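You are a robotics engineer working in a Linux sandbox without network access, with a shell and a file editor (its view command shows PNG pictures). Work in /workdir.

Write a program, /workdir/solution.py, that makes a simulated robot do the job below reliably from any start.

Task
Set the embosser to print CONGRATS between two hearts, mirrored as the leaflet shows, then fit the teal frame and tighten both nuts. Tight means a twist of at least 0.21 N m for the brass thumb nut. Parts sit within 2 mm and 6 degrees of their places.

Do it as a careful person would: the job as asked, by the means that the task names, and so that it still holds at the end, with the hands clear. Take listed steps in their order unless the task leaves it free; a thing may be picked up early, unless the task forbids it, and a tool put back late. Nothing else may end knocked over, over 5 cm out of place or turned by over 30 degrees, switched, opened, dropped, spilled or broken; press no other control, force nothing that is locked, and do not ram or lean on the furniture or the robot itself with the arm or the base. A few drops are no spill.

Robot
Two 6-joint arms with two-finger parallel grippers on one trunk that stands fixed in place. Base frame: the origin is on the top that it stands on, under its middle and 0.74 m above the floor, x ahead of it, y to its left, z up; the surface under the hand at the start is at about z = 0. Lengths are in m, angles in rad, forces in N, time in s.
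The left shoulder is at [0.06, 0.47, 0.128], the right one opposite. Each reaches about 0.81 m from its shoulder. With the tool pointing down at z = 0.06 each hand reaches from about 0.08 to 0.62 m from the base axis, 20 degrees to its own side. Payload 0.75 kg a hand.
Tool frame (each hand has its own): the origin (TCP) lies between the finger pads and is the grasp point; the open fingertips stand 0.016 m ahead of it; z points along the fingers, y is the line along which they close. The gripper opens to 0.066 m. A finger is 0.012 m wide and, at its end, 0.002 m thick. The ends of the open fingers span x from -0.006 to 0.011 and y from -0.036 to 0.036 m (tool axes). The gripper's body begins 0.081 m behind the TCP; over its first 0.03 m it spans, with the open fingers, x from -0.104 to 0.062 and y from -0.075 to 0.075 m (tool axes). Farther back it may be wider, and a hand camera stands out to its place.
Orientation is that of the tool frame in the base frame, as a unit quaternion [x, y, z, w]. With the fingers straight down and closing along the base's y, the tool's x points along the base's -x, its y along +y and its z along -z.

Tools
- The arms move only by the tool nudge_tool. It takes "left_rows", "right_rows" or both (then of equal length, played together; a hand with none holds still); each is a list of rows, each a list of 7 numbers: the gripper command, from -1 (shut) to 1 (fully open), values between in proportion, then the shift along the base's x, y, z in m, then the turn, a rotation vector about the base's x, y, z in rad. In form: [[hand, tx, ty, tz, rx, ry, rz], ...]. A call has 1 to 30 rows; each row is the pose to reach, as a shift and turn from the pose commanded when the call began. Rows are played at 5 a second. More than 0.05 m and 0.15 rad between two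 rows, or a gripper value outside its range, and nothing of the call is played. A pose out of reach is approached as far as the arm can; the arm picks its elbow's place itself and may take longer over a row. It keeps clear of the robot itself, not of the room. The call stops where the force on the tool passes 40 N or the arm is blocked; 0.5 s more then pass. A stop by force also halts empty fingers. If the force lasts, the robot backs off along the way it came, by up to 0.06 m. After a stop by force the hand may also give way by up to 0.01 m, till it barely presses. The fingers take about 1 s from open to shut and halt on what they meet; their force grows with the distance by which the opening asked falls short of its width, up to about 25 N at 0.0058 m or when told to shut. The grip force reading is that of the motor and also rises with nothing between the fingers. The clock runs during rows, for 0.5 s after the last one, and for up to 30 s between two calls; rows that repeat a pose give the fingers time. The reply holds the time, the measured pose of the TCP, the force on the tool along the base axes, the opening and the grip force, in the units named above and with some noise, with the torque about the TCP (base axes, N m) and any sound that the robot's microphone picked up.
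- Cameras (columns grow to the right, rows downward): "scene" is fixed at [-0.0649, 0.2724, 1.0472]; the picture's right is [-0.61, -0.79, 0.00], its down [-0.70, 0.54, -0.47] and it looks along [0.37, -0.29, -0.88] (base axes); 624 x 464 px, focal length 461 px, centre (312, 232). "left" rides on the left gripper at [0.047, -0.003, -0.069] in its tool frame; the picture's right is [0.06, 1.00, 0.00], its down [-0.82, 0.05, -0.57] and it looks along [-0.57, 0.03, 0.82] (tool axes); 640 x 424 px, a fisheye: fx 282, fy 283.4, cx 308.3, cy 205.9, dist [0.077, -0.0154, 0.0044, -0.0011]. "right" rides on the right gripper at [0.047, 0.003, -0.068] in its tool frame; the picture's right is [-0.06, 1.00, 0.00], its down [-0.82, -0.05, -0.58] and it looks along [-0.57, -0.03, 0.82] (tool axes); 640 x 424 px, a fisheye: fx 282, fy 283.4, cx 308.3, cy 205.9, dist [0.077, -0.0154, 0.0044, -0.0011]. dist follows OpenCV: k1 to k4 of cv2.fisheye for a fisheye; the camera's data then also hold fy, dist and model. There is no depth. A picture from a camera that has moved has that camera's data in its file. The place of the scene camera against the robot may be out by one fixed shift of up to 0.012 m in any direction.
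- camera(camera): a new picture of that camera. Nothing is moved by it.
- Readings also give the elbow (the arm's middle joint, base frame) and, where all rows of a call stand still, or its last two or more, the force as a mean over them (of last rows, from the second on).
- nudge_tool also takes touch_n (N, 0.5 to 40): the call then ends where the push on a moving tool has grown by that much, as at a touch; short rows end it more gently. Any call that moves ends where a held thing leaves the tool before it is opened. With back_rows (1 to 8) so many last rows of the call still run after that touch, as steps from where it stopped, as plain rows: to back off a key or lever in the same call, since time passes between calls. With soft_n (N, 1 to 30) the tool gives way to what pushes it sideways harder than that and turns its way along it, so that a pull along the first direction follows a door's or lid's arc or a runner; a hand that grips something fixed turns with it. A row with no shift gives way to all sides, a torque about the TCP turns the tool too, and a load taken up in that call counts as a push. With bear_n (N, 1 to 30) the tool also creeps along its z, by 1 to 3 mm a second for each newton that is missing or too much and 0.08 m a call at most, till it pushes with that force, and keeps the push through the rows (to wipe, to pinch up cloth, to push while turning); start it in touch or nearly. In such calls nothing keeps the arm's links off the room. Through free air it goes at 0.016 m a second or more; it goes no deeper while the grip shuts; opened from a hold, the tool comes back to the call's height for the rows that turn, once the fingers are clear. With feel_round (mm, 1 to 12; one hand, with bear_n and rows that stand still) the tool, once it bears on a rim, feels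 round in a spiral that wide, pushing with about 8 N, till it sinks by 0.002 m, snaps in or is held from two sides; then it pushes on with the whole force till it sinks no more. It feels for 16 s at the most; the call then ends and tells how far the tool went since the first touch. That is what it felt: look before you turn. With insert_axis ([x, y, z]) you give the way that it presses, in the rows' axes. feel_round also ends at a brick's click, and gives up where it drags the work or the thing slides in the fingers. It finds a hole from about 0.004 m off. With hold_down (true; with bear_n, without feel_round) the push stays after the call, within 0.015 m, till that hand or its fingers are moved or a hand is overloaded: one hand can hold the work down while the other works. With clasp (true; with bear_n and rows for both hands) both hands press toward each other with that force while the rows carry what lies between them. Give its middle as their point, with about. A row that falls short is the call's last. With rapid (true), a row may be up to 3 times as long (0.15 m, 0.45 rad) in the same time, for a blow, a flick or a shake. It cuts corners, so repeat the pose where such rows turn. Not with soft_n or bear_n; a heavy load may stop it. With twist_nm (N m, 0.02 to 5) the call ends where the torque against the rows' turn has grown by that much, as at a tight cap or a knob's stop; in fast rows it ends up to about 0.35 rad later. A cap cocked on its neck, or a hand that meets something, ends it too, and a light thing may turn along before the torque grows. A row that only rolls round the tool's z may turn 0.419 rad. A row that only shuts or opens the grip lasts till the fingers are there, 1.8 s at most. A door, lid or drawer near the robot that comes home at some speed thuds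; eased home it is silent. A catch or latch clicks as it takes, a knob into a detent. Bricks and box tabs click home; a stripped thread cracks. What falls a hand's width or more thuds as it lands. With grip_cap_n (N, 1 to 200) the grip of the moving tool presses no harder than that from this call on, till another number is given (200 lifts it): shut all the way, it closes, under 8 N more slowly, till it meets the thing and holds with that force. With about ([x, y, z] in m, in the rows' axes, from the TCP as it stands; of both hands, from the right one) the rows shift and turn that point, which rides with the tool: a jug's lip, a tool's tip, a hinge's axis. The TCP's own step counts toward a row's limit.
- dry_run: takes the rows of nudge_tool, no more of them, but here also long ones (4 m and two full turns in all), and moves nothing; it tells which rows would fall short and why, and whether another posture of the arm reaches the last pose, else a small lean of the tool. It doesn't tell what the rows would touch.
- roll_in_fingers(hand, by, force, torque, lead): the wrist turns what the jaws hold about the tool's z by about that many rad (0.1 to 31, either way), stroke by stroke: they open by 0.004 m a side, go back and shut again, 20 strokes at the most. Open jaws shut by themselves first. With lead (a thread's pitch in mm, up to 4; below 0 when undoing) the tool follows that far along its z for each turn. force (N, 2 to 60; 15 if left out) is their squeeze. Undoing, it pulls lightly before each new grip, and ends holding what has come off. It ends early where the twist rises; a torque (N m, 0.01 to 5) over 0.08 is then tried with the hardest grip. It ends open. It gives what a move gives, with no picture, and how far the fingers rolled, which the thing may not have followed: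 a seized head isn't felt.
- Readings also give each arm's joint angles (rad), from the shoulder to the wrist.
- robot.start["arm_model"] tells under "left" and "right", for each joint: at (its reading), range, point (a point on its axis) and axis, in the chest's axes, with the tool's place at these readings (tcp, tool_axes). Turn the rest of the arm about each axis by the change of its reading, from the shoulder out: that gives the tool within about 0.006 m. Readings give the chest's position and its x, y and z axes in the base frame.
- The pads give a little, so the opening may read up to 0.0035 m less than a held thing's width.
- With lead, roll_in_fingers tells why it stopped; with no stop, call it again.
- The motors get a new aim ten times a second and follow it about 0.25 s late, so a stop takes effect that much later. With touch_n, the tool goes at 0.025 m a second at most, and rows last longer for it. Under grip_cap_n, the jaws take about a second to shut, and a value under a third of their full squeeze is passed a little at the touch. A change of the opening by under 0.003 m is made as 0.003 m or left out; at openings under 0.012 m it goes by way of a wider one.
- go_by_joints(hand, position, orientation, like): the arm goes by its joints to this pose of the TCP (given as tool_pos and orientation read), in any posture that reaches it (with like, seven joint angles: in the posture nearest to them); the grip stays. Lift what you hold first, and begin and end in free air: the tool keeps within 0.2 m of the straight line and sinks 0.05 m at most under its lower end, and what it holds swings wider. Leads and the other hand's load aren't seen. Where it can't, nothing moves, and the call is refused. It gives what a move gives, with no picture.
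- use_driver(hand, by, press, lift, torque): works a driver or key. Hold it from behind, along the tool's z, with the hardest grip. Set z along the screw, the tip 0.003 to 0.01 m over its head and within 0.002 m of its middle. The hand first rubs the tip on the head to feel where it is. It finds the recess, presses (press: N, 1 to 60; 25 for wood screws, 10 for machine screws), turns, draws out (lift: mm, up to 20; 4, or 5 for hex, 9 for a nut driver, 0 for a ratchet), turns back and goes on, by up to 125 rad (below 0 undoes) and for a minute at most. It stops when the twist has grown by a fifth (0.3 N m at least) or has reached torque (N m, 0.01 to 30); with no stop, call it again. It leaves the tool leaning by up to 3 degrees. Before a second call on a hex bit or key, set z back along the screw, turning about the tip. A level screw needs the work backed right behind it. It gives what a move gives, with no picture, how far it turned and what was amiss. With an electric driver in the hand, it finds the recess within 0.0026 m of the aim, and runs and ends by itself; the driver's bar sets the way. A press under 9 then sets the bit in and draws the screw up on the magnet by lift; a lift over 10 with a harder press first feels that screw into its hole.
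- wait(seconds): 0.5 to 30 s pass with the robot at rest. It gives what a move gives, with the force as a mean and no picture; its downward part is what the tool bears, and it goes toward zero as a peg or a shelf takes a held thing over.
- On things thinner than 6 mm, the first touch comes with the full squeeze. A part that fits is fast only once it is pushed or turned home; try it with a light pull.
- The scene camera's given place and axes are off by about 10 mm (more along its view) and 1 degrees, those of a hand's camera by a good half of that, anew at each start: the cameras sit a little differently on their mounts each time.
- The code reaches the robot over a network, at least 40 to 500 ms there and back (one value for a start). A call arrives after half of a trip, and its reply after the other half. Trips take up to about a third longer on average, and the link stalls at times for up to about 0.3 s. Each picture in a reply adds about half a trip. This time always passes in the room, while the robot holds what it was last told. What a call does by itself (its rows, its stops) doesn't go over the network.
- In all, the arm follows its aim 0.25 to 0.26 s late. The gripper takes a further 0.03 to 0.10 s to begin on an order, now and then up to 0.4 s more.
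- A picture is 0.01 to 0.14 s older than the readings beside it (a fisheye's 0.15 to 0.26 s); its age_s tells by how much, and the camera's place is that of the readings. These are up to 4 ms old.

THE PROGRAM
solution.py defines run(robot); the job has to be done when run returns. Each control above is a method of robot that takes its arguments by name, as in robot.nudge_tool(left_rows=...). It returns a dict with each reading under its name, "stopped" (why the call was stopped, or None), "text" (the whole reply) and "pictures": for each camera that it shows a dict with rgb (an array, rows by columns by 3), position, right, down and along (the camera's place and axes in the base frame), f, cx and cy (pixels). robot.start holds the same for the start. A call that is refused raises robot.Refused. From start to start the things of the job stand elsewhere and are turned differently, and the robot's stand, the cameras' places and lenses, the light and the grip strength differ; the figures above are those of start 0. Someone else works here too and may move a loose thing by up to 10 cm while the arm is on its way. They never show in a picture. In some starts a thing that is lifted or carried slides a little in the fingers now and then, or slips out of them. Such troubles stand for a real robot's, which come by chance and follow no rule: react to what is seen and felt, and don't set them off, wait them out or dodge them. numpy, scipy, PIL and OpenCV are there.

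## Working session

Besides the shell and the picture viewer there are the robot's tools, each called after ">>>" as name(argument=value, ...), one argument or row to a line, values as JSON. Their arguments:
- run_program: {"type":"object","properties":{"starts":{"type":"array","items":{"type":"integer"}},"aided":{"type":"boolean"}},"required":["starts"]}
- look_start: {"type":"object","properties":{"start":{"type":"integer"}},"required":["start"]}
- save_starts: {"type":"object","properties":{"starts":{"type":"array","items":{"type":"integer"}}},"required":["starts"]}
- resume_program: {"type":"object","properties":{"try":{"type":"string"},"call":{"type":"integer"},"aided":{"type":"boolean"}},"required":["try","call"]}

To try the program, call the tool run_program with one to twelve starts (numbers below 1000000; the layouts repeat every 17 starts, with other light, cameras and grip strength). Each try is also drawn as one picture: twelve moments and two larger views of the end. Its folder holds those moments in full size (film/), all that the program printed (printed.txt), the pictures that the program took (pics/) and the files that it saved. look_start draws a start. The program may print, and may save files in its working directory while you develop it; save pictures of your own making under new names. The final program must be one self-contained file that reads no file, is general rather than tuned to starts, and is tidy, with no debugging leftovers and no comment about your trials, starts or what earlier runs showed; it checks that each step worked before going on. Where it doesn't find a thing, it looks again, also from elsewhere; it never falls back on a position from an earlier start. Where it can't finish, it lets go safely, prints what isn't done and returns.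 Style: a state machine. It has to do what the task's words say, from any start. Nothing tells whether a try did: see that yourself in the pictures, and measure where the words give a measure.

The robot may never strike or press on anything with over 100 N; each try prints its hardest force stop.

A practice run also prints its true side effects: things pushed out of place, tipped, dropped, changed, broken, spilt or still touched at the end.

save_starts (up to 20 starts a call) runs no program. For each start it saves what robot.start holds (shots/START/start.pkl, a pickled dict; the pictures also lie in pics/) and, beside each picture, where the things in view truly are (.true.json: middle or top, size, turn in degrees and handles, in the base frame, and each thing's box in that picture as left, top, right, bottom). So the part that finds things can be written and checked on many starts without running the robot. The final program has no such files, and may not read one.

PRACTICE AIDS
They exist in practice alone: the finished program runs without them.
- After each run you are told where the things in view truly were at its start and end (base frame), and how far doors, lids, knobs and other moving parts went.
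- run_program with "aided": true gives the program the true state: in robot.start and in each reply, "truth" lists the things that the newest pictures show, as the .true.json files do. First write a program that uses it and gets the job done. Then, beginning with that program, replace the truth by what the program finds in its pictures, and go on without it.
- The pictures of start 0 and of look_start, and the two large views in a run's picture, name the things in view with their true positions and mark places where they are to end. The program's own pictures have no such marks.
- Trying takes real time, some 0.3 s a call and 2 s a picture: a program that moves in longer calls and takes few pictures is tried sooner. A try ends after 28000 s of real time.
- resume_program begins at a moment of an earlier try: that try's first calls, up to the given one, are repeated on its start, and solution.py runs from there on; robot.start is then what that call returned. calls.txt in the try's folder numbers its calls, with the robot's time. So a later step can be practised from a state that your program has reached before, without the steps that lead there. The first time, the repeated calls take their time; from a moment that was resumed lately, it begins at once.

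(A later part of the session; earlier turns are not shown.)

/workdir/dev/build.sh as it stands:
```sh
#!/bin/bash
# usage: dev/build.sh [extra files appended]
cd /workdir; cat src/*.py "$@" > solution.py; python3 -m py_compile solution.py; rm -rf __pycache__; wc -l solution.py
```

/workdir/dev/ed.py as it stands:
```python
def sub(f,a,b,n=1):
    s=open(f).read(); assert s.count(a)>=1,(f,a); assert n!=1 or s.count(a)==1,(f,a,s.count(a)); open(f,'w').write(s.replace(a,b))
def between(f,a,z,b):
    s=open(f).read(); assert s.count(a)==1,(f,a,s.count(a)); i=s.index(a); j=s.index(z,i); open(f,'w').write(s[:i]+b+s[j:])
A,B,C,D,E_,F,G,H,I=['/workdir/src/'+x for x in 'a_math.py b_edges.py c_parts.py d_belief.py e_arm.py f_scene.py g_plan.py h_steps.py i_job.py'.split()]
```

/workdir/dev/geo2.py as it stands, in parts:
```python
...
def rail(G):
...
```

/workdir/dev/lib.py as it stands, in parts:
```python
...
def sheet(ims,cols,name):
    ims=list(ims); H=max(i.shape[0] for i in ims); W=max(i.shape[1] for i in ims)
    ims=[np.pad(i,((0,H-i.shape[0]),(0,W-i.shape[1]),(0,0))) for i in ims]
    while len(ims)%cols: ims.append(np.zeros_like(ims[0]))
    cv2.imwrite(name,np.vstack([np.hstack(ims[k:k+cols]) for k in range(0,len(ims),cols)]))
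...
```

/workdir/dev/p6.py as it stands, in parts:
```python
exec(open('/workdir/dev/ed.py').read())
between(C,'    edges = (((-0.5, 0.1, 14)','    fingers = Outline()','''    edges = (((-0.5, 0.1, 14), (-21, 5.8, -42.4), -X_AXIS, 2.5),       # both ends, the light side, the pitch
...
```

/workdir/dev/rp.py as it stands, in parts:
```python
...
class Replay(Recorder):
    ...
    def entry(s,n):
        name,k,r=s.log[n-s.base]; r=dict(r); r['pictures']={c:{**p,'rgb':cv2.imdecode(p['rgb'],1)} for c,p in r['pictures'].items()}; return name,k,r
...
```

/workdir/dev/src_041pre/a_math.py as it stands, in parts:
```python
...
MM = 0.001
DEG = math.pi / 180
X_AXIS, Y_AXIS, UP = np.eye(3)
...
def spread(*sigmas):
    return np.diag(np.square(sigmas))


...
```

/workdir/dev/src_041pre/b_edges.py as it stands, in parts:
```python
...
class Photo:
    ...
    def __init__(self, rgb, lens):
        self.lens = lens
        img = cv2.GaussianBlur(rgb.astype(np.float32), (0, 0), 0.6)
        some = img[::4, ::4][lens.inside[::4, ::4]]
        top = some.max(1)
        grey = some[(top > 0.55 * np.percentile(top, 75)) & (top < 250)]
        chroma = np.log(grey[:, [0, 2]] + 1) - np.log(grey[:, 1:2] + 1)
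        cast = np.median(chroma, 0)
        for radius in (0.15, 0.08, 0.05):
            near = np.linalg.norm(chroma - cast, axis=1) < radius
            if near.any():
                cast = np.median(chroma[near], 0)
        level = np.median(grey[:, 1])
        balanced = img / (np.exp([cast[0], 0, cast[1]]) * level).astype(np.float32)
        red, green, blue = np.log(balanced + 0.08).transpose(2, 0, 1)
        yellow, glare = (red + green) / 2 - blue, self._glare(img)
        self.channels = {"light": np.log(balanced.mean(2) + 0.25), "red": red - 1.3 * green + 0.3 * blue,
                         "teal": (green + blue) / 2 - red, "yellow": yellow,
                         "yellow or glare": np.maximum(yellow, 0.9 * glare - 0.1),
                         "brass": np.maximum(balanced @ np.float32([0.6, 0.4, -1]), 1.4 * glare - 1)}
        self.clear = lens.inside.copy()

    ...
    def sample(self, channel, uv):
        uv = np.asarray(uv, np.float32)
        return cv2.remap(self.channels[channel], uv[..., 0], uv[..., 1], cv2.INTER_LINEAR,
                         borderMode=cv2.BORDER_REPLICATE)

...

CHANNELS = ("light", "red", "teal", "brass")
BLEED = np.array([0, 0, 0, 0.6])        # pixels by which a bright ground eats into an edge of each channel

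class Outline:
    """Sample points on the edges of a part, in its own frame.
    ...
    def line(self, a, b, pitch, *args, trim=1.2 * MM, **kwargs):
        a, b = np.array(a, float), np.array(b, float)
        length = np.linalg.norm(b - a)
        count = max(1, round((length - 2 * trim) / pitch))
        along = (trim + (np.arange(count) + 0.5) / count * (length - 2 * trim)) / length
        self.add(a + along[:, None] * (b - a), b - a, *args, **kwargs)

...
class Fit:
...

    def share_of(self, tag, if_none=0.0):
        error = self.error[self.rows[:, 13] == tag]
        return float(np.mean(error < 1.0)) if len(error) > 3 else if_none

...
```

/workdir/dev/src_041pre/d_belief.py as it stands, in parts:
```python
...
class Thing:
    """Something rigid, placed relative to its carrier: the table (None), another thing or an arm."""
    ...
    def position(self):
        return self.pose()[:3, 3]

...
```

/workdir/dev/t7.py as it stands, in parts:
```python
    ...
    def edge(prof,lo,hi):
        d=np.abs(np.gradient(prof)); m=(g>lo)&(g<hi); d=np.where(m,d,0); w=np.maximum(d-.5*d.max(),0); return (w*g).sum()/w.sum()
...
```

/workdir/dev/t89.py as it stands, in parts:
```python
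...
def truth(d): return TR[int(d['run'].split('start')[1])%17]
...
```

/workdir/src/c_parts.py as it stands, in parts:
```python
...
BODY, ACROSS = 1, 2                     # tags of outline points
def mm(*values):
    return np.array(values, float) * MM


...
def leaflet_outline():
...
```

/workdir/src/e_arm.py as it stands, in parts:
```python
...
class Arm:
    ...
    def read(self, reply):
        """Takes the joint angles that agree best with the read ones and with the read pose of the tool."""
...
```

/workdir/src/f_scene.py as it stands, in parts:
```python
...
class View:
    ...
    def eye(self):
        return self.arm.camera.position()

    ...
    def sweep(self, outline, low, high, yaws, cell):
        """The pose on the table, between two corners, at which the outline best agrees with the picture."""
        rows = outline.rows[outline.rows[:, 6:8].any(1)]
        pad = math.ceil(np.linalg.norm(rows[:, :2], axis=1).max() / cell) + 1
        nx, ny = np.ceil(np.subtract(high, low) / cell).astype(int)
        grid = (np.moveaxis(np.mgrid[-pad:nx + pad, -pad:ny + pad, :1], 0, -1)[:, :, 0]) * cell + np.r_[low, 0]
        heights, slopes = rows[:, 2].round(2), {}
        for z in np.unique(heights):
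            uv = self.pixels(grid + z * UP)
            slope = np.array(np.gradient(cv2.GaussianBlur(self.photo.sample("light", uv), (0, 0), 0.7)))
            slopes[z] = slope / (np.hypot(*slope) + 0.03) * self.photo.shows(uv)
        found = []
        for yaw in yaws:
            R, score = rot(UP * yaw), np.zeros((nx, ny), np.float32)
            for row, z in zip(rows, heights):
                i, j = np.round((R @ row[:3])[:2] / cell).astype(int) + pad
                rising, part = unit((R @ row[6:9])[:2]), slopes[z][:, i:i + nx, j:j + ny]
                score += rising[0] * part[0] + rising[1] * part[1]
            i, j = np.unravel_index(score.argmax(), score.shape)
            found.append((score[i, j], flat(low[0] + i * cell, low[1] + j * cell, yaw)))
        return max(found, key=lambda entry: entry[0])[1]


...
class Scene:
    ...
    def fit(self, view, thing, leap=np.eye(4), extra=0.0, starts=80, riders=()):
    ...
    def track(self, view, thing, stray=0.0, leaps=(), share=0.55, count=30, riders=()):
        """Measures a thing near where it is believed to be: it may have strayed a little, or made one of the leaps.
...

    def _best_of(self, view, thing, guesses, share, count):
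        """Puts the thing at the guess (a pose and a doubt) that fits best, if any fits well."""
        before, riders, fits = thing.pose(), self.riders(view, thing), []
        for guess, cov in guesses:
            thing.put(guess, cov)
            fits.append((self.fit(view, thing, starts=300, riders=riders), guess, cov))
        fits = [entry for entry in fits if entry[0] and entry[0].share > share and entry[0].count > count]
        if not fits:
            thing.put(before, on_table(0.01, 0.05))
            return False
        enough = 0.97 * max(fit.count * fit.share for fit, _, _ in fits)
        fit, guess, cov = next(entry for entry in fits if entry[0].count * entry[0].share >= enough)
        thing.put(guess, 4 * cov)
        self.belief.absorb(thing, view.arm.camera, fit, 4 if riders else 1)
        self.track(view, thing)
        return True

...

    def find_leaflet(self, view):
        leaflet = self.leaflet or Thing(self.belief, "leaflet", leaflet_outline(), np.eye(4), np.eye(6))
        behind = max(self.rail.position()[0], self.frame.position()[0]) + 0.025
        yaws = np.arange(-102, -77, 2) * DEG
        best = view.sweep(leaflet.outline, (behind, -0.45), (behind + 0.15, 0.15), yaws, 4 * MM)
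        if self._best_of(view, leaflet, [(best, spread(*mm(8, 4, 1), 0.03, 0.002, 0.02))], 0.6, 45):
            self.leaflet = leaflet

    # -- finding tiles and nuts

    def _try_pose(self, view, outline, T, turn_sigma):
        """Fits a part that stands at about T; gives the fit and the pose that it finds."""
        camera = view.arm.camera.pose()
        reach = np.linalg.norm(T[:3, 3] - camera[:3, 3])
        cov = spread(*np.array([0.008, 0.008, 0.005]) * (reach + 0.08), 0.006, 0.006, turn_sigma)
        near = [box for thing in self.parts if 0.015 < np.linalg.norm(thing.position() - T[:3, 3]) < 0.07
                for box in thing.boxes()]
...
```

```bash
cd /workdir && cat src/e_arm.py; cat dev/t89.py | head -50; cat dev/t93.py
```

```text
# ---------------------------------------------------------------- the arms

DOWN = pose(np.diag([-1.0, 1.0, -1.0]))     # the tool pointing down, its camera towards the robot
FULL_OPENING, FULL_SQUEEZE = 66 * MM, 200
SAFE_FOLD = 0.1
TRUNK_BERTH = 0.08                          # how near the base axis an arm may pass


class Interrupted(Exception):
    """A move was stopped or fell far short."""


def fold_margin(q):
    """About how much farther an arm may fold before its hand meets the upper arm or the arm's foot."""
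    across = math.sin(q[5]) ** 2
    at_upper_arm = min(2.99 - 0.3 * q[4] - 0.06 * (across + abs(q[3])), 2.77)
    at_foot = 2.85 - 0.15 * q[1] - 0.28 * q[4] - 0.04 * across
    return min(at_upper_arm, at_foot) - q[2]


class Drive:
    """How an arm's joints trail their aims: by a sag under gravity, and by a play against the way they go.

    It is learnt from move to move, together with the offset between the true aim and the one reckoned here.
    """

    SAG = np.diag([0, 0.065, 0.029, 0.02, 0.03, 0]) + np.diag([0, -0.037, 0, 0, 0], 1)
    PLAY = np.array([4.6, 10.5, 7.6, 2.2, 1.7, 5.5]) * 1e-3
    SCATTER = np.array([1.2, 2.0, 1.5, 2.0, 2.2, 2.5]) * 1e-3
    WANDER = 0.75 * MM

    def __init__(self):
        self.bias, self.play = np.zeros(6), self.PLAY.copy()
        self.cov = spread(*mm(3, 3, 3), 0.008, 0.008, 0.008, *self.SCATTER, *self.PLAY / 6)

    def lead(self, J, way=0):
        return self.SAG @ J[2] + self.bias + way * self.play

    def doubt_aim(self, sigma):
        self.cov[:6], self.cov[:, :6] = 0, 0
        self.cov[:6, :6] = anyhow(sigma, 3 * sigma)

    def learn(self, T, J, lag, way, travel):
        """Takes the lag after a free move; gives the change that the reckoned aim needs."""
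        self.cov[6:12, 6:12] += spread(*self.SCATTER / 3) * min(0.02 + travel, 1)
        offset = np.linalg.solve(J, np.block([[np.eye(3), np.zeros((3, 3))], [np.zeros((3, 3)), T[:3, :3]]]))
        moved = way != 0
        H = np.hstack([offset, np.eye(6), np.diag(way)])[moved]
        noise = spread(*self.SCATTER[moved]) + self.WANDER ** 2 * H[:, :3] @ H[:, :3].T
        gain = self.cov @ H.T @ np.linalg.inv(H @ self.cov @ H.T + noise)
        change = gain @ (lag - self.lead(J, way))[moved]
        self.cov -= gain @ H @ self.cov
        self.bias += change[6:12]
        self.play += change[12:]
        return -offset @ change[:6]


class Arm:
    """One arm. Its true joint angles are the read ones plus an error that the cameras measure."""

    JOINTS = [0, 1, 3, 4, 5, 6]
    SHOULDER, WRIST = [1], [3, 4, 5]
    WOBBLE = np.array([0.7, 0.9, 1.2, 2.0, 2.0, 2.0]) * 1e-3
    STRAIGHT_ELBOW = 0.45

    def __init__(self, robot, side, belief):
        self.robot, self.side, self.belief = robot, side, belief
        start, model = robot.start, robot.start["arm_model"][side]
        chest = pose(orthonormal(start["chest axes"]), start["chest position"])
        self.home = np.array(model["at"])[self.JOINTS]
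        self.limits = np.array(model["range"])[self.JOINTS].T
        self.points = apply(chest, np.array(model["point"])[self.JOINTS])
        self.axes = unit(np.array(model["axis"])[self.JOINTS] @ chest[:3, :3].T)
        self.home_pose = chest @ pose(orthonormal(model["tool_axes"]), model["tcp"])
        self.shoulder = self.points[1]
        self.roll_way = np.eye(6)[5] * np.sign(self.axes[5] @ self.home_pose[:3, 2])

        self.error = np.zeros(12)           # a lasting part, and a part that changes with the posture
        belief.enrol(self, spread(*np.array([1.2, 1.2, 1.5, 3, 3, 4]) * DEG, *self.WOBBLE))
        picture = start["pictures"][side]
        self.lens = Lens(picture)
        given = pose(orthonormal([picture["right"], picture["down"], picture["along"]]), picture["position"])
        self.camera = Thing(belief, "camera", None, inv(self.home_pose) @ given,
                            spread(*mm(4, 4, 7), 0.01, 0.01, 0.01), self)

        self.q = self.home.copy()
        self.opening, self.grip = start[f"{side}_opening"], 1.0
        self.drive, self.trim, self.at_rest = Drive(), np.zeros(6), np.zeros(6)
        self.aim = self.q + self.drive.lead(self.jacobian(self.q)[1])

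    # -- kinematics

    def chain(self, q):
        """The tool's pose, and the twist that each joint gives it."""
        R, p, twists = np.eye(3), np.zeros(3), np.zeros((2, 6, 3))
        for i, (axis, point, turn) in enumerate(zip(self.axes, self.points, q - self.home)):
            twists[0, i], twists[1, i] = R @ point + p, R @ axis
            R = R @ rot(axis * turn)
            p = twists[0, i] - R @ point
        return pose(R, p) @ self.home_pose, np.vstack([np.cross(twists[0], twists[1]).T, twists[1].T])

    def tool_at(self, q):
        return self.chain(q + self.error[:6] + self.error[6:])[0]

    def pose(self):
        return self.tool_at(self.q)

    def sensitivity(self):
        S = np.zeros((6, len(self.belief.cov)))
        S[:, self.slot] = np.tile(self.chain(self.q + self.error[:6] + self.error[6:])[1], 2)
        return S

    def correct(self, step):
        self.error += step

    def jacobian(self, q):
        T, twists = self.chain(q)
        return T, adjoint(shift(*-T[:3, 3])) @ twists

    def _miss(self, q, T):
        now, J = self.jacobian(q)
        return gap(now, T), J

    def solve(self, T, near=None, roll_slack=0.0):
        """Joint readings that put the true tool at T, or None. The last joint may stop short by roll_slack."""
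        error, way = self.error[:6] + self.error[6:], T[:3, 3] - self.shoulder
        if np.linalg.norm(np.linspace(self.shoulder, T[:3, 3], 20)[:, :2], axis=1).min() < TRUNK_BERTH:
            return None
        if near is None:
            q = np.array([math.atan2(way[1], way[0]) * self.axes[0, 2], 0.2, 1.4, 0, 1.5, 0])
            q[5] = rotvec(self.chain(q)[0][:3, :3].T @ T[:3, :3])[2] * self.roll_way[5]
        else:
            q = near + error
        for _ in range(20):
            miss, J = self._miss(q, T)
            if np.abs(miss).max() < 1e-5:
                break
            step = np.linalg.solve(J.T @ J + 1e-6 * np.eye(6), J.T @ miss)
            q = q + step / max(1.0, np.abs(step).max() / 0.4)
        else:
            return None
        q = q - error
        if near is None:
            q[5] = wrap(q[5])
        allowed = q.clip(self.limits[0] + 0.06, self.limits[1] - 0.06)
        in_range = np.all(np.abs(q - allowed) <= np.eye(6)[5] * roll_slack)
        return allowed if in_range and q[2] >= self.STRAIGHT_ELBOW and fold_margin(allowed) > -0.08 else None

    def can_pass(self, path):
        """Whether the arm stays clear of itself along these joint angles. Where that is close, the robot is asked."""
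        if min(map(fold_margin, path)) > SAFE_FOLD:
            return True
        lead_in = np.linspace(self.aim, path[0] - 0.5 * np.eye(6)[2], 16)[1:]
        aims = [q + self.drive.lead(self.jacobian(q)[1]) + 0.02 * np.eye(6)[2] for q in path]
        verdict = self.robot.dry_run(**self._rows([*lead_in, *aims]))["text"]
        short = re.search(r"fall short: row ([\d, ]+)", verdict)
        return not short or int(short[1].split()[-1]) <= len(lead_in)

    def fine_step(self, now, goal):
        """The turns of shoulder and wrist that take a held pose to the goal's place and heading,
        and the shift and turn that the wrist contributes."""
        J = (adjoint(shift(*-now[:3, 3])) @ self.sensitivity()[:, self.slot])[[0, 1, 2, 5], :6]
        step, joints = np.zeros(6), self.SHOULDER + self.WRIST
        step[joints] = np.linalg.solve(J[:, joints], gap(now, goal)[[0, 1, 2, 5]])
        return step, J[:, self.WRIST] @ step[self.WRIST]

    # -- readings

    def read(self, reply):
        """Takes the joint angles that agree best with the read ones and with the read pose of the tool."""
        side = self.side
        q = np.array(reply[f"{side}_joint angles"])[self.JOINTS]
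        miss, J = self._miss(q, pose(Rotation.from_quat(reply[f"{side}_orientation"]).as_matrix(),
                                     reply[f"{side}_tool_pos"]))
        weighted = J.T / np.square([0.1 * MM, 0.0008]).repeat(3)
        q = q + np.linalg.solve(weighted @ J + np.eye(6) / 0.0007 ** 2, weighted @ miss)
        travel = np.abs(q - self.q) @ [1, 1, 1, 1, 1, 0.3]
        keep = math.exp(-travel / 0.5 - min(travel, 0.02))
        self.error[6:] *= keep
        self.belief.fade(slice(self.slot.start + 6, self.slot.stop), keep, (1 - keep ** 2) * spread(*self.WOBBLE))
        self.q, self.opening = q, reply[f"{side}_opening"]
        return reply

    def snap(self):
        return self.robot.camera(camera=self.side)["pictures"][self.side]["rgb"]

    # -- moves

    def lose_aim(self):
        """After a stop the robot aims so as to stay where it is."""
        self.aim = self.q + self.drive.lead(self.jacobian(self.q)[1])
        self.drive.doubt_aim(2.5 * MM)

    def _rows(self, aims):
        base = self.chain(self.aim)[0]
        return {f"{self.side}_rows": [[self.grip, *gap(base, self.chain(aim)[0]).tolist()] for aim in aims]}

    def _play(self, aims, **options):
        reply = self.read(self.robot.nudge_tool(**self._rows(aims), **options))
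        self.aim = aims[-1].copy()
        if reply["stopped"] or "out of reach" in reply["text"] or np.abs(self.aim - self.q).max() > 0.15:
            self.lose_aim()
            raise Interrupted(reply["stopped"] or f"the {self.side} arm fell short")
        return reply

    def _drive(self, aims):
        steps = []
        for a, b in zip([self.aim] + aims, aims):
            step = gap(self.chain(a)[0], self.chain(b)[0])
            count = math.ceil(max(np.linalg.norm(step[:3]) / 0.045, np.linalg.norm(step[3:]) / 0.135, 1))
            steps += list(np.linspace(a, b, count + 1)[1:])
        steps += steps[-1:]
        for first in range(0, len(steps), 30):
            self._play(steps[first:first + 30])
            if self.grip == -1 and self.opening < 8 * MM:
                raise Interrupted("the fingers are empty")

    def _paced(self, knots, speed):
        """Joint angles along the knots, one for each row, easing in and out."""
        steps = [gap(self.chain(a)[0], self.chain(b)[0]) for a, b in zip(knots, knots[1:])]
        along = np.cumsum([0] + [max(np.linalg.norm(step[:3]) / (0.2 * speed), np.linalg.norm(step[3:]) / 0.11, 1e-6)
                                 for step in steps])
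        count = math.ceil(along[-1] + min(4.0, 2 * along[-1]))
        pace = np.minimum(np.minimum(np.arange(1, count + 1) / 3, (np.arange(count, 0, -1) / 4) ** 1.5), 1)
        return np.stack([np.interp(np.cumsum(pace) / pace.sum() * along[-1], along, joint)
                         for joint in np.transpose(knots)], 1)

    def follow(self, legs, speed=0.12, touching=False):
        """Goes through the legs, each a list of joint angles that leads on from the one before."""
        before, start, place, way, aims = self.q, self.q, self.q, np.zeros(6), []
        self.trim = np.zeros(6)
        for leg in legs:
            for q in self._paced([start, *leg], speed):
                driven = np.abs(q - place) > 0.0015
                way, place = np.where(driven, np.sign(q - place), way), np.where(driven, q, place)
                aims.append((q + self.drive.lead(self.jacobian(q)[1], way)).clip(*self.limits))
            start = leg[-1]
        if aims:
            self._drive(aims)
        if aims and not touching:
            travel = np.abs(self.q - before)
            way = way * (travel > 0.004)
            self.aim += self.drive.learn(*self.jacobian(self.q), self.aim - self.q, way, travel.sum())

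    def turn_joints(self, step, joints):
        """Turns only the given joints. The others are aimed at the middle of their play, where they stay put.
        A joint leaps as it breaks loose, so a short turn takes a run-up."""
        way = np.zeros(6)
        way[joints] = np.sign(step[joints]) * (np.abs(step[joints]) > 0.0016)
        step, before = step * (way != 0), self.q
        start = self.q + self.drive.lead(self.jacobian(self.q)[1], way) + self.trim
        goal = start + step
        short = (way != 0) & (np.abs(step) < 0.006) & np.isin(range(6), self.WRIST)
        start = np.where(short, goal - way * (0.01 + 2 * self.drive.play), start)
        self._drive([start] * (1 + short.any()) + [start + share * (goal - start) for share in (0.4, 0.75, 1)])
        if joints is self.WRIST:
            self.trim[joints] += np.clip((step - self.q + before) / 2, -0.003, 0.003)[joints]

    def straight(self, q_from, T, roll_slack=0.2):
        """A leg on which the tool goes straight to T, or None."""
        start = self.tool_at(q_from)
        step = gap(start, T)
        count = math.ceil(max(np.linalg.norm(step[:3]) / 0.015, np.linalg.norm(step[3:]) / 0.2, 1))
        leg = [q_from]
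        for share in np.arange(1, count + 1) / count:
            leg.append(self.solve(pose(rot(step[3:] * share) @ start[:3, :3], start[:3, 3] + step[:3] * share),
                                  leg[-1], roll_slack))
            if leg[-1] is None:
                return None
        return leg[1:]

    def glide(self, T, speed=0.05, touching=False):
        leg = self.straight(self.q, T)
        if leg is None:
            raise Interrupted(f"the {self.side} arm cannot reach")
        self.follow([leg], speed, touching)

    def settle(self, T, within, tries=3):
        for _ in range(tries):
            self.glide(T)
            if np.linalg.norm(gap(self.pose(), T)[:3]) < within:
                break

    def set_opening(self, opening):
        self.grip = float(np.clip(2 * opening / FULL_OPENING - 1, -1, 1))
        self._play([self.aim] * 2, grip_cap_n=FULL_SQUEEZE)

    def _sweep(self, step, pace):
        shares = np.linspace(0, 1, min(math.ceil(abs(step[5]) / pace), 24) + 1)[1:]
        return [self.aim + share * step for share in (*shares, 1, 1)]

    def roll(self, turn):
        """Rolls the last joint briskly, clockwise from behind. That shakes the other joints to rest."""
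        self._play(self._sweep(turn * self.roll_way, 0.42), rapid=True)
        self.at_rest = self.aim - self.q - self.drive.lead(self.jacobian(self.q)[1])

    def relax(self):
        """Takes the strain of the last move off the joints: shaken, they would creep on and drag the work along."""
        aim = self.q + self.drive.lead(self.jacobian(self.q)[1]) + self.at_rest
        self._play([np.r_[aim[:5], self.aim[5]]] * 2)

    def screw(self, turn, pace, pitch, squeeze, twist):
        """Shuts the fingers and rolls them down a thread; tells whether the twist rose as far as given.
        Shutting and rolling are one call, so that the twist counts from nothing."""
        sink = turn / (2 * math.pi) * pitch / self.jacobian(self.q)[1][2, 1]
        self.grip = -1.0
        try:
            self._play([self.aim] * 4 + self._sweep(turn * self.roll_way - sink * np.eye(6)[1], pace),
                       rapid=pace > 0.14, grip_cap_n=squeeze, twist_nm=twist)
        except Interrupted as stop:
            if "torque" not in str(stop):
                raise
            return True
        return False
exec(open('/workdir/dev/lib.py').read())
cv2.setNumThreads(1)
TR=pickle.load(open('/workdir/dev/leaf_truth.pkl','rb')); TR[12]=np.array([508,-124,-88.]); TR[6]=np.array([547,-155,-91.])
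V=pickle.load(open('/workdir/dev/leafviews0.pkl','rb'))+pickle.load(open('/workdir/dev/leafviews1.pkl','rb'))
class O: pass
def mk(d):
    rgb=cv2.imdecode(d['png'],1); L=lens_of({**d['pic'],'rgb':rgb}); v=View.__new__(View); v.photo=Photo(rgb,L); v.photo.clear=np.unpackbits(d['clear']).reshape(L.shape)>0
    v.arm=O(); v.arm.lens=L; v.arm.camera=O(); v.arm.camera.pose=lambda:d['cam']; v.arm.camera.position=lambda:d['cam'][:3,3]; v.rgb=rgb; return v
def truth(d): return TR[int(d['run'].split('start')[1])%17]
def err(d,T): return np.r_[T[:2,3]*1e3,yaw_of(T)/DEG]-truth(d)
if __name__=='__main__':
    # side edges: offsets of the left and right edges from the consensus model
    res=collections.defaultdict(list); full=leaflet_outline()
    for d in V:
        if d['early']: continue
        t=truth(d); T=flat(t[0]/1e3,t[1]/1e3,t[2]*DEG); v=mk(d)
        for s in (-1,1):
            o=Outline(); o.rows=full.rows[(full.rows[:,0]*s>0.2095)|(np.abs(full.rows[:,0])<.2095)]
            f=fit_outline(v.photo,o,inv(d['cam'])@T,spread(*mm(12,4,1),.01,.002,.01),starts=100)
            if f and f.share>.85 and np.sum((np.abs(f.rows[:,0])>.2095)&(f.error<1))>10 and np.sum((np.abs(f.rows[:,0])<.2095)&(f.error<1))>8:
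                P=inv(T)@d['cam']@f.T; res[int(d['run'].split('start')[1])%17,s,d['side']].append((P[0,3]*1e3,rotvec(P[:3,:3])[0]/DEG))
    for k in range(17): print(k,*[f"{s}{a[0]} n={len(res[k,s,a])} {np.median(res[k,s,a],0).round(1)} sd {np.std(res[k,s,a],0)[0]:.1f} |" for s in (-1,1) for a in ('right','left') if res[k,s,a]])
exec(open('/workdir/dev/rp.py').read().split("if __name__")[0])
np.set_printoptions(precision=3)
run='041_start121'; R=Replay(run); job=load_job('/workdir/runs/'+run,107,R); sc=job.scene
N=[p for p in sc.parts if p.kind=='N'][0]; print(N.position(),yaw_of(N.pose())/DEG, [(p.kind,p.position()[:2]) for p in sc.parts if p is not N and np.linalg.norm(p.position()-N.position())<.12])
for arm in sc.arms:
    room=Room(sc,arm,[N],alone=True)
    for lean in (0,12,-12,23,-23,34,-34,42,-42):
        for turn,(hold,e,f) in zip((0,90,180,270),TILE_JAWS.holds([lean])):
            q=arm.solve(N.pose()@hold,roll_slack=.13)
            if q is None: continue
            desc=np.linspace(room.lifted(q,HOVER),q,4); o=[]
            for op in (.038,.027):
                best=(9,)
                for i,j in enumerate(desc):
                    T=arm.tool_at(j); hp=hand_points(op); P=apply(T,hp); d=room.distances(P); k=d.argmin()
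                    local=np.einsum("bij,j->bi",room.back[:,:3,:3],P[k])+room.back[:,:3,3]; be=np.abs(local-room.middle)-room.half; b=(np.linalg.norm(np.maximum(be,0),axis=1)+np.minimum(be.max(1),0)).argmin()
                    best=min(best,(round(d[k]*1e3,1),i,(hp[k]*1e3).round().tolist(),(P[k]*1e3).round().tolist(),(room.half[b]*2e3).round().tolist()))
                o.append(best)
            print(arm.side,lean,turn,'q3 %.2f'%q[2],o[0],o[1][0])
sheet([label(big(list(R.entry(n)[2]['pictures'].values())[0]['rgb'],1),n) for n in (30,32,103,107)],2,'/workdir/dev/a.png')
```

```bash
cd /workdir && sed -n 1,125p src/c_parts.py; cat src/d_belief.py; cat dev/t92.py
```

```text
# ---------------------------------------------------------------- the shapes of the parts

WORD = "♥CONGRATS♥"                     # mirrored: it runs from the robot's right to its left
RAIL_TOP, POCKET_FLOOR, POCKET_PITCH = 20 * MM, 13.6 * MM, 20.97 * MM
STUD_X, STUD_TOP = 143 * MM, 42 * MM
FRAME_HEIGHT, NUT_HEIGHT = 10 * MM, 18 * MM
NUT_REST = 6 * MM                       # how high over the frame a nut rests before it is turned
LETTER_FOOT, LETTER_TOP = 23.9 * MM, 26 * MM
PAGE_LEAN = 34 * DEG
BODY, ACROSS = 1, 2                     # tags of outline points


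def mm(*values):
    return np.array(values, float) * MM


TILE_BOXES = [(mm(-8.8, -9.5, 0), mm(8.8, 9.5, 23.1)), (mm(-8.8, -13.7, 0), mm(8.8, 13.7, 5.6))]
NUT_BOXES = [(mm(-9.5, -9.5, 7.5), mm(9.5, 9.5, 17.5))]


def pocket(index):
    return shift((4.5 - index) * POCKET_PITCH, 0, POCKET_FLOOR)


def rail_outline():
    rail = Outline([(mm(-162, -28, 0), mm(162, 28, 13))] + [(mm(x - 3, -3, 20), mm(x + 3, 3, 41)) for x in (-143, 143)])
    for s in (-1, 1):
        rail.line(mm(-161.6, s * 27.5, 20), mm(161.6, s * 27.5, 20), 5 * MM, -s * Y_AXIS)
        rail.line(mm(s * 161.6, -27.5, 20), mm(s * 161.6, 27.5, 20), 5 * MM, -s * X_AXIS, tag=ACROSS)
        for index in range(len(WORD)):
            x = pocket(index)[0, 3] / MM
            rail.line(mm(x - 9.8, s * 14.45, 20), mm(x + 9.8, s * 14.45, 20), 5 * MM, s * Y_AXIS, -s * Y_AXIS)
            rail.line(mm(x + s * 9.8, -14.45, 20), mm(x + s * 9.8, 14.45, 20), 5 * MM, s * X_AXIS,
                      0.15 * UP - s * X_AXIS, tag=ACROSS)
        rail.circle((s * STUD_X, 0, STUD_TOP), 2.15 * MM, 8, 0)
    return rail


def frame_outline(bore=3.3 * MM):
    frame = Outline([(mm(-160, -22, 1.5), mm(160, -10.6, 10)), (mm(-160, 10.6, 1.5), mm(160, 22, 10)),
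                     (mm(-160, -22, 1.5), mm(-106, 22, 10)), (mm(106, -22, 1.5), mm(160, 22, 10))])
    for s in (-1, 1):
        for a, b, out, pitch, tag in (((-160, s * 21.9), (160, s * 21.9), s * Y_AXIS, 7, BODY),
                                      ((s * 160, -21.9), (s * 160, 21.9), s * X_AXIS, 4, ACROSS),
                                      ((-106, s * 10.55), (106, s * 10.55), -s * Y_AXIS, 7, BODY),
                                      ((s * 106, -10.55), (s * 106, 10.55), -s * X_AXIS, 4, ACROSS)):
            frame.line(mm(*a, 10), mm(*b, 10), pitch * MM, -out, -out, "teal", tag)
            frame.line(mm(*a, 10), mm(*b, 10), pitch * MM, -out, out - 0.1 * UP, "light", tag)
            if out @ mm(*a, 0) > 0:
                frame.line(mm(*a, 0.3), mm(*b, 0.3), pitch * MM, -out, out - 0.1 * UP, "teal", tag)
        frame.circle((s * STUD_X, 0, FRAME_HEIGHT), bore, 10, 1)
    return frame


def nut_outline():
    nut = Outline(NUT_BOXES)
    angles = np.arange(48) * 7.5 * DEG
    out = np.stack([np.cos(angles), np.sin(angles), 0 * angles], 1)
    along = np.cross(UP, out)
    nut.add(13.85 * MM * out + 17.7 * MM * UP, along, -out, 0.15 * UP - out, "brass", BODY)
    nut.add(13.3 * MM * out + NUT_HEIGHT * UP, along, 0, out - 0.15 * UP)
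    nut.add(13.9 * MM * out + 7.1 * MM * UP, along, -out, out - 0.1 * UP, "brass", BODY)
    nut.circle(17.7 * MM * UP, 3.6 * MM, 10, 0)
    return nut


RING = np.array([rot(UP * angle) @ X_AXIS for angle in np.arange(24) * 15 * DEG])
NUT_RIMS = np.vstack([radius * RING + z * UP for radius, z in mm((13.9, 17.8), (13.9, 8.4), (7.4, 0))])
MIDDLE = 12 * MM * UP                   # of a nut or a tile


def lying(tilt):
    """The pose of a nut that lies on the table with its middle over the origin, tilted by this rotation vector."""
    T = pose(rot(tilt)) @ shift(*-MIDDLE)
    return shift(z=-apply(T, NUT_RIMS)[:, 2].min()) @ T


def is_fallen(T):
    return tilt_of(T) > 20 * DEG


def leaflet_outline():
    page = pose(rot(X_AXIS * (math.pi / 2 - PAGE_LEAN)))
    sheet = Outline([(mm(-213, 0, -2), mm(213, 320, 0))])
    sheet.line(mm(-213, 2, 0), mm(213, 2, 0), 8 * MM, Y_AXIS)
    for s in (-1, 1):
        sheet.line(mm(s * 213, 2, 0), mm(s * 213, 200, 0), 8 * MM, -s * X_AXIS)
    return Outline().joined(sheet, page)


def finger_outline(opening):
    edges = (((-0.5, 0.1, 14), (-21, 5.8, -42.4), -X_AXIS, 2.5),       # both ends, the light side, the pitch
             ((1.5, 0, 15.7), (10, 0, 15.8), UP, 1.4),
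             ((8.5, 5.5, -29.3), (10.7, 6.7, -40.8), -X_AXIS, 2),
             ((11.7, 6.8, -43.5), (18.2, 7.4, -50.3), -X_AXIS, 1.6),
             ((19.1, 7.7, -55.6), (12.1, 7.2, -55.9), UP, 1.4),
             ((9.5, 1.8, 16.6), (18.6, 21.8, -28.9), X_AXIS, 2.1))
    fingers = Outline()
    for s in (-1, 1):
        for a, b, rising, pitch in edges:
            a, b = [(mm(*end) + opening / 2 * Y_AXIS) * (1, s, 1) for end in (a, b)]
            fingers.line(a, b, pitch * MM, rising, trim=0)
    return fingers


def finger_hulls(opening):
    """Corner points of convex pieces that cover the fingers, in the tool frame."""
    pieces = (((-0.5, 0, 16), (10, 2, 16), (19, 22, -29), (-21, 6, -42)),
              ((19, 22, -29), (28, 35, -50), (28, 8, -50), (21, 6, -37), (-21, 6, -42), (-23, 7, -58), (25, 9, -65)))
    return [(mm(*piece) + opening / 2 * Y_AXIS) * (1, s, 1) for piece in pieces for s in (-1, 1)]


def arc(x, y, a, b, first, last):
    angles = np.linspace(first, last, 40) * DEG
    return list(zip(x + a * np.cos(angles), y + b * np.sin(angles)))


def bowl(width, bottom):
    return [(-4, -6), (-4, 6)] + arc(0.8, (6 + bottom) / 2, width, (6 - bottom) / 2, 90, -90) + [(-4, bottom)]


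HEART = arc(3.55, 2.77, 3.55, 3.55, -46, 172) + arc(-3.55, 2.77, 3.55, 3.55, 8, 226) + [(0, -5.7)]
STROKES = {                             # middle lines in mm, as the letters print


# ---------------------------------------------------------------- what is known of every pose

class Belief:
    """A Kalman filter over the arms' joint errors, the cameras' mounts and the poses of the things."""

    def __init__(self):
        self.cov = np.zeros((0, 0))
        self.members = []

    def enrol(self, member, cov):
        member.slot = slice(len(self.cov), len(self.cov) + len(cov))
        self.cov = np.pad(self.cov, (0, len(cov)))
        self.cov[member.slot, member.slot] = cov
        self.members.append(member)

    def fade(self, slot, keep, cov):
        """Keeps a share of what is known of some states, and adds doubt to them."""
        self.cov[slot] *= keep
        self.cov[:, slot] *= keep
        self.cov[slot, slot] += cov

    def expect(self, thing, camera):
        """The thing's pose in the camera, and how it depends on the states."""
        T = thing.pose()
        return inv(camera.pose()) @ T, adjoint(inv(T)) @ (thing.sensitivity() - camera.sensitivity())

    def absorb(self, thing, camera, fit, blur=1.0):
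        trust = min(1.0, 50 / max(fit.count, 1))
        info, pull = trust * fit.info, trust * fit.pull
        back = adjoint(inv(fit.T))
        noise = blur ** 2 * back @ spread(*mm(0.08, 0.08, 0.08), 0.0007, 0.0007, 0.0007) @ back.T
        applied = np.zeros(len(self.cov))
        for _ in range(3):
            T, H = self.expect(thing, camera)
            cross = self.cov @ H.T
            gain = cross @ np.linalg.inv(np.eye(6) + info @ (noise + H @ cross))
            change = gain @ (pull + info @ (pose_to_step(inv(T) @ fit.T) + H @ applied))
            for member in self.members:
                member.correct((change - applied)[member.slot])
            applied = change
        self.cov -= gain @ info @ cross.T
        self.cov = (self.cov + self.cov.T) / 2


class Thing:
    """Something rigid, placed relative to its carrier: the table (None), another thing or an arm."""

    def __init__(self, belief, kind, outline, local, cov, carrier=None):
        self.belief, self.kind, self.outline = belief, kind, outline
        self.local, self.carrier = local, carrier
        self.quality = 0.0
        belief.enrol(self, cov)

    def pose(self):
        return self.local if self.carrier is None else self.carrier.pose() @ self.local

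    def position(self):
        return self.pose()[:3, 3]

    def boxes(self):
        return moved_boxes(self.outline.boxes, self.pose())

    def sensitivity(self):
        S = np.zeros((6, len(self.belief.cov))) if self.carrier is None else self.carrier.sensitivity()
        S[:, self.slot] = adjoint(self.pose())
        return S

    def correct(self, step):
        self.local = self.local @ step_to_pose(step)

    def put(self, T, cov, carrier=None):
        """Forgets where it was: it is now at about T in the base frame, and rides on the carrier."""
        self.local, self.carrier = (T if carrier is None else inv(carrier.pose()) @ T), carrier
        self.belief.fade(self.slot, 0, cov)

    def doubt(self, cov):
        self.belief.fade(self.slot, 1, cov)


def on_table(shift_sigma, turn_sigma):
    return spread(shift_sigma, shift_sigma, 0.1 * MM, 0.001, 0.001, turn_sigma)


def anyhow(shift_sigma, turn_sigma):
    return spread(*[shift_sigma] * 3, *[turn_sigma] * 3)
exec(open('/workdir/dev/t89.py').read().split("if __name__")[0])
import time
def contrast(view,f):
    rows=f.rows; P=apply(f.T,rows[:,None,:3]+mm(-30,-20,-10,8,16)[:,None]*rows[:,None,6:9])
    uv=view.arm.lens.project(P); light=view.photo.sample('raw',uv); c=light[:,3:].min(1)-light[:,:3].max(1)
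    side=np.abs(rows[:,0])>.2125
    return [np.median(c[m&(f.error<1)]) if (m&(f.error<1)).any() else -1 for m in (~side,side)]
o=leaflet_outline(); rows=[]
for d in V[int(sys.argv[1])::2]:
    v=mk(d); behind=max(d['rail'][0,3],d['frame'][0,3])+.025; t=time.time()
    v.photo.channels['raw']=v.photo.channels['light']=cv2.morphologyEx(v.photo.channels['light'],cv2.MORPH_CLOSE,np.ones((21,21)))
    T=v.sweep(o,(behind,-.45),(behind+.15,.15),np.arange(-102,-77,2)*DEG,4*MM)
    f=fit_outline(v.photo,o,inv(d['cam'])@T,2*spread(*mm(8,4,1),.03,.002,.02),starts=300)
    if f: P=d['cam']@f.T; rows.append((d['run'],d['n'],d['early'],f.count,f.share,*contrast(v,f),np.sum((np.abs(f.rows[:,0])>.2125)&(f.error<1)),*err(d,P),time.time()-t))
pickle.dump(rows,open(f'/tmp/rows{sys.argv[1]}.pkl','wb'))
```

```bash
cd /workdir && cp -r src dev/src_042pre && cat > /tmp/e1.py <<'EOF'
exec(open('/workdir/dev/ed.py').read())
sub(B,'''        self.channels = {"light": np.log(balanced.mean(2) + 0.25), "red": red - 1.3 * green + 0.3 * blue,
                         "teal": (green + blue) / 2 - red, "yellow": yellow,
''','''        light = np.log(balanced.mean(2) + 0.25)
        self.channels = {"light": light, "without print": cv2.morphologyEx(light, cv2.MORPH_CLOSE, np.ones((21, 21))),
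                         "red": red - 1.3 * green + 0.3 * blue, "teal": (green + blue) / 2 - red, "yellow": yellow,
''')
sub(B,'''CHANNELS = ("light", "red", "teal", "brass")
BLEED = np.array([0, 0, 0, 0.6])        # pixels''','''CHANNELS = ("light", "red", "teal", "brass", "without print")
BLEED = np.array([0, 0, 0, 0.6, 0])     # pixels''')
sub(B,'''    def share_of(self, tag, if_none=0.0):''','''    def count_of(self, tag):
        return int(np.sum(self.error[self.rows[:, 13] == tag] < 1.0))

    def share_of(self, tag, if_none=0.0):''')
sub(C,'''    sheet.line(mm(-213, 2, 0), mm(213, 2, 0), 8 * MM, Y_AXIS)
''','''    sheet.line(mm(-213, 2, 0), mm(213, 2, 0), 8 * MM, Y_AXIS, channel="without print")
''')
sub(C,'''8 * MM, -s * X_AXIS)
    return Outline().joined''','''8 * MM, -s * X_AXIS, channel="without print", tag=ACROSS)
    return Outline().joined''')
sub(F,'''        heights, slopes = rows[:, 2].round(2), {}
''','''        heights, channel, slopes = rows[:, 2].round(2), CHANNELS[int(rows[0, 12])], {}
''')
sub(F,'''self.photo.sample("light", uv), (0, 0), 0.7)''','''self.photo.sample(channel, uv), (0, 0), 0.7)''')
sub(F,'''    def _best_of(self, view, thing, guesses, share, count):
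        """Puts the thing at the guess (a pose and a doubt) that fits best, if any fits well."""''','''    def _best_of(self, view, thing, guesses, share, count, across=0):
        """Puts the thing at the guess (a pose and a doubt) that fits best, if any fits well."""''')
sub(F,'''        fits = [entry for entry in fits if entry[0] and entry[0].share > share and entry[0].count > count]
''','''        fits = [(fit, guess, cov) for fit, guess, cov in fits
                if fit and fit.share > share and fit.count > count and fit.count_of(ACROSS) >= across]
''')
between(F,"    def find_leaflet(self, view):","    # -- finding tiles and nuts",'''    def find_leaflet(self, view):
        """Measures the leaflet. If it does not show where it is believed to be, looks for its foot and a side edge."""
        known = self.leaflet
        if known:
            self.track(view, known)
        if known not in view.seen:
            self.leaflet, leaflet = None, Thing(self.belief, "leaflet", leaflet_outline(), np.eye(4), np.eye(6))
            behind = self.rail.position()[0] + 0.025
            yaws = np.arange(-102, -77, 2) * DEG
            best = view.sweep(leaflet.outline, (behind, -0.45), (behind + 0.26, 0.15), yaws, 4 * MM)
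            found = self._best_of(view, leaflet, [(best, spread(*mm(8, 4, 1), 0.03, 0.002, 0.02))], 0.75, 35, 10)
            self.leaflet = leaflet if found else known

''')
EOF
python3 /tmp/e1.py && dev/build.sh dev/rec.py && head -20 dev/lib.py && cat > dev/t94.py <<'EOF'
exec(open('/workdir/dev/t89.py').read().split("if __name__")[0])
for k in range(17):
    ds=[d for d in V if int(d['run'].split('start')[1])%17==k]
    d=ds[0]; print(k,(truth(d)).round(),'rail',(d['rail'][:2,3]*1e3).round(),'frame',(d['frame'][:2,3]*1e3).round(),'leaf-rail %.0f'%(truth(d)[0]-d['rail'][0,3]*1e3),len(ds),sum(x['early'] for x in ds))
EOF
python3 dev/t94.py
```

```text
2369 solution.py
import glob,os,json,pickle,sys
exec(''.join(open(f).read() for f in sorted(glob.glob('/workdir/src/*.py'))))
np.set_printoptions(precision=3,suppress=True,linewidth=190)
_L={}
def lens_of(p):
    k=(p['f'],p['cx'],p['cy'])
    if k not in _L: _L[k]=Lens(p)
    return _L[k]
def camT(p): return pose(orthonormal([p['right'],p['down'],p['along']]),p['position'])
def toolT(r,h): return pose(Rotation.from_quat(r[h+'_orientation']).as_matrix(),r[h+'_tool_pos'])
def loadpic(f):
    d=json.load(open(f[:-4]+'.json')); d['rgb']=cv2.imread(f)[:,:,::-1].copy(); return d
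def big(rgb,sc): return cv2.resize(np.ascontiguousarray(rgb[:,:,::-1]),None,fx=sc,fy=sc,interpolation=cv2.INTER_CUBIC)
def dots(im,uv,col,sc,r=1):
    for u in np.atleast_2d(uv):
        if np.all(np.abs(u)<5000): cv2.circle(im,tuple(np.round(((u+.5)*sc-.5)*16).astype(int).tolist()),r*16,col,-1,cv2.LINE_AA,4)
def drawfit(im,lens,fit,sc,col=(0,255,0)):
    if fit is None: return
    uv=lens.project(apply(fit.T,fit.rows[:,:3])); dots(im,uv[fit.error<1],col,sc,2); dots(im,uv[fit.error>=1],col,sc,3); dots(im,uv[fit.error>=1],(0,0,255),sc,2)
def sheet(ims,cols,name):
0 [ 438. -115.  -91.] rail [ 316. -112.] frame [ 403. -135.] leaf-rail 122 60 4
1 [445. -95. -91.] rail [303. -87.] frame [ 387. -116.] leaf-rail 142 45 3
2 [ 557. -201.  -89.] rail [ 407. -140.] frame [ 500. -173.] leaf-rail 150 50 8
3 [550. -87. -88.] rail [ 385. -130.] frame [ 489. -159.] leaf-rail 165 62 6
4 [ 439. -177.  -88.] rail [305. -95.] frame [ 391. -133.] leaf-rail 134 60 4
5 [ 502. -274.  -90.] rail [ 346. -212.] frame [ 454. -170.] leaf-rail 156 47 5
6 [ 547. -155.  -91.] rail [ 401. -147.] frame [ 482. -109.] leaf-rail 146 51 9
7 [ 483. -172.  -89.] rail [ 352. -168.] frame [ 441. -181.] leaf-rail 131 33 5
8 [ 438. -135.  -90.] rail [ 305. -138.] frame [ 393. -138.] leaf-rail 133 30 2
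9 [ 451. -168.  -91.] rail [ 324. -158.] frame [ 404. -183.] leaf-rail 127 45 3
10 [ 494. -191.  -90.] rail [ 358. -155.] frame [ 450. -166.] leaf-rail 136 36 8
11 [ 548. -161.  -87.] rail [371. -78.] frame [ 485. -117.] leaf-rail 177 50 8
12 [ 508. -124.  -88.] rail [ 374. -116.] frame [ 452. -136.] leaf-rail 134 34 6
13 [ 443. -132.  -90.] rail [ 329. -154.] frame [ 400. -149.] leaf-rail 114 45 3
14 [ 449. -146.  -89.] rail [ 296. -134.] frame [ 399. -148.] leaf-rail 154 37 9
15 [ 440. -244.  -89.] rail [ 302. -252.] frame [ 400. -276.] leaf-rail 138 30 2
16 [ 549. -164.  -92.] rail [ 403. -151.] frame [ 490. -157.] leaf-rail 146 50 8
```

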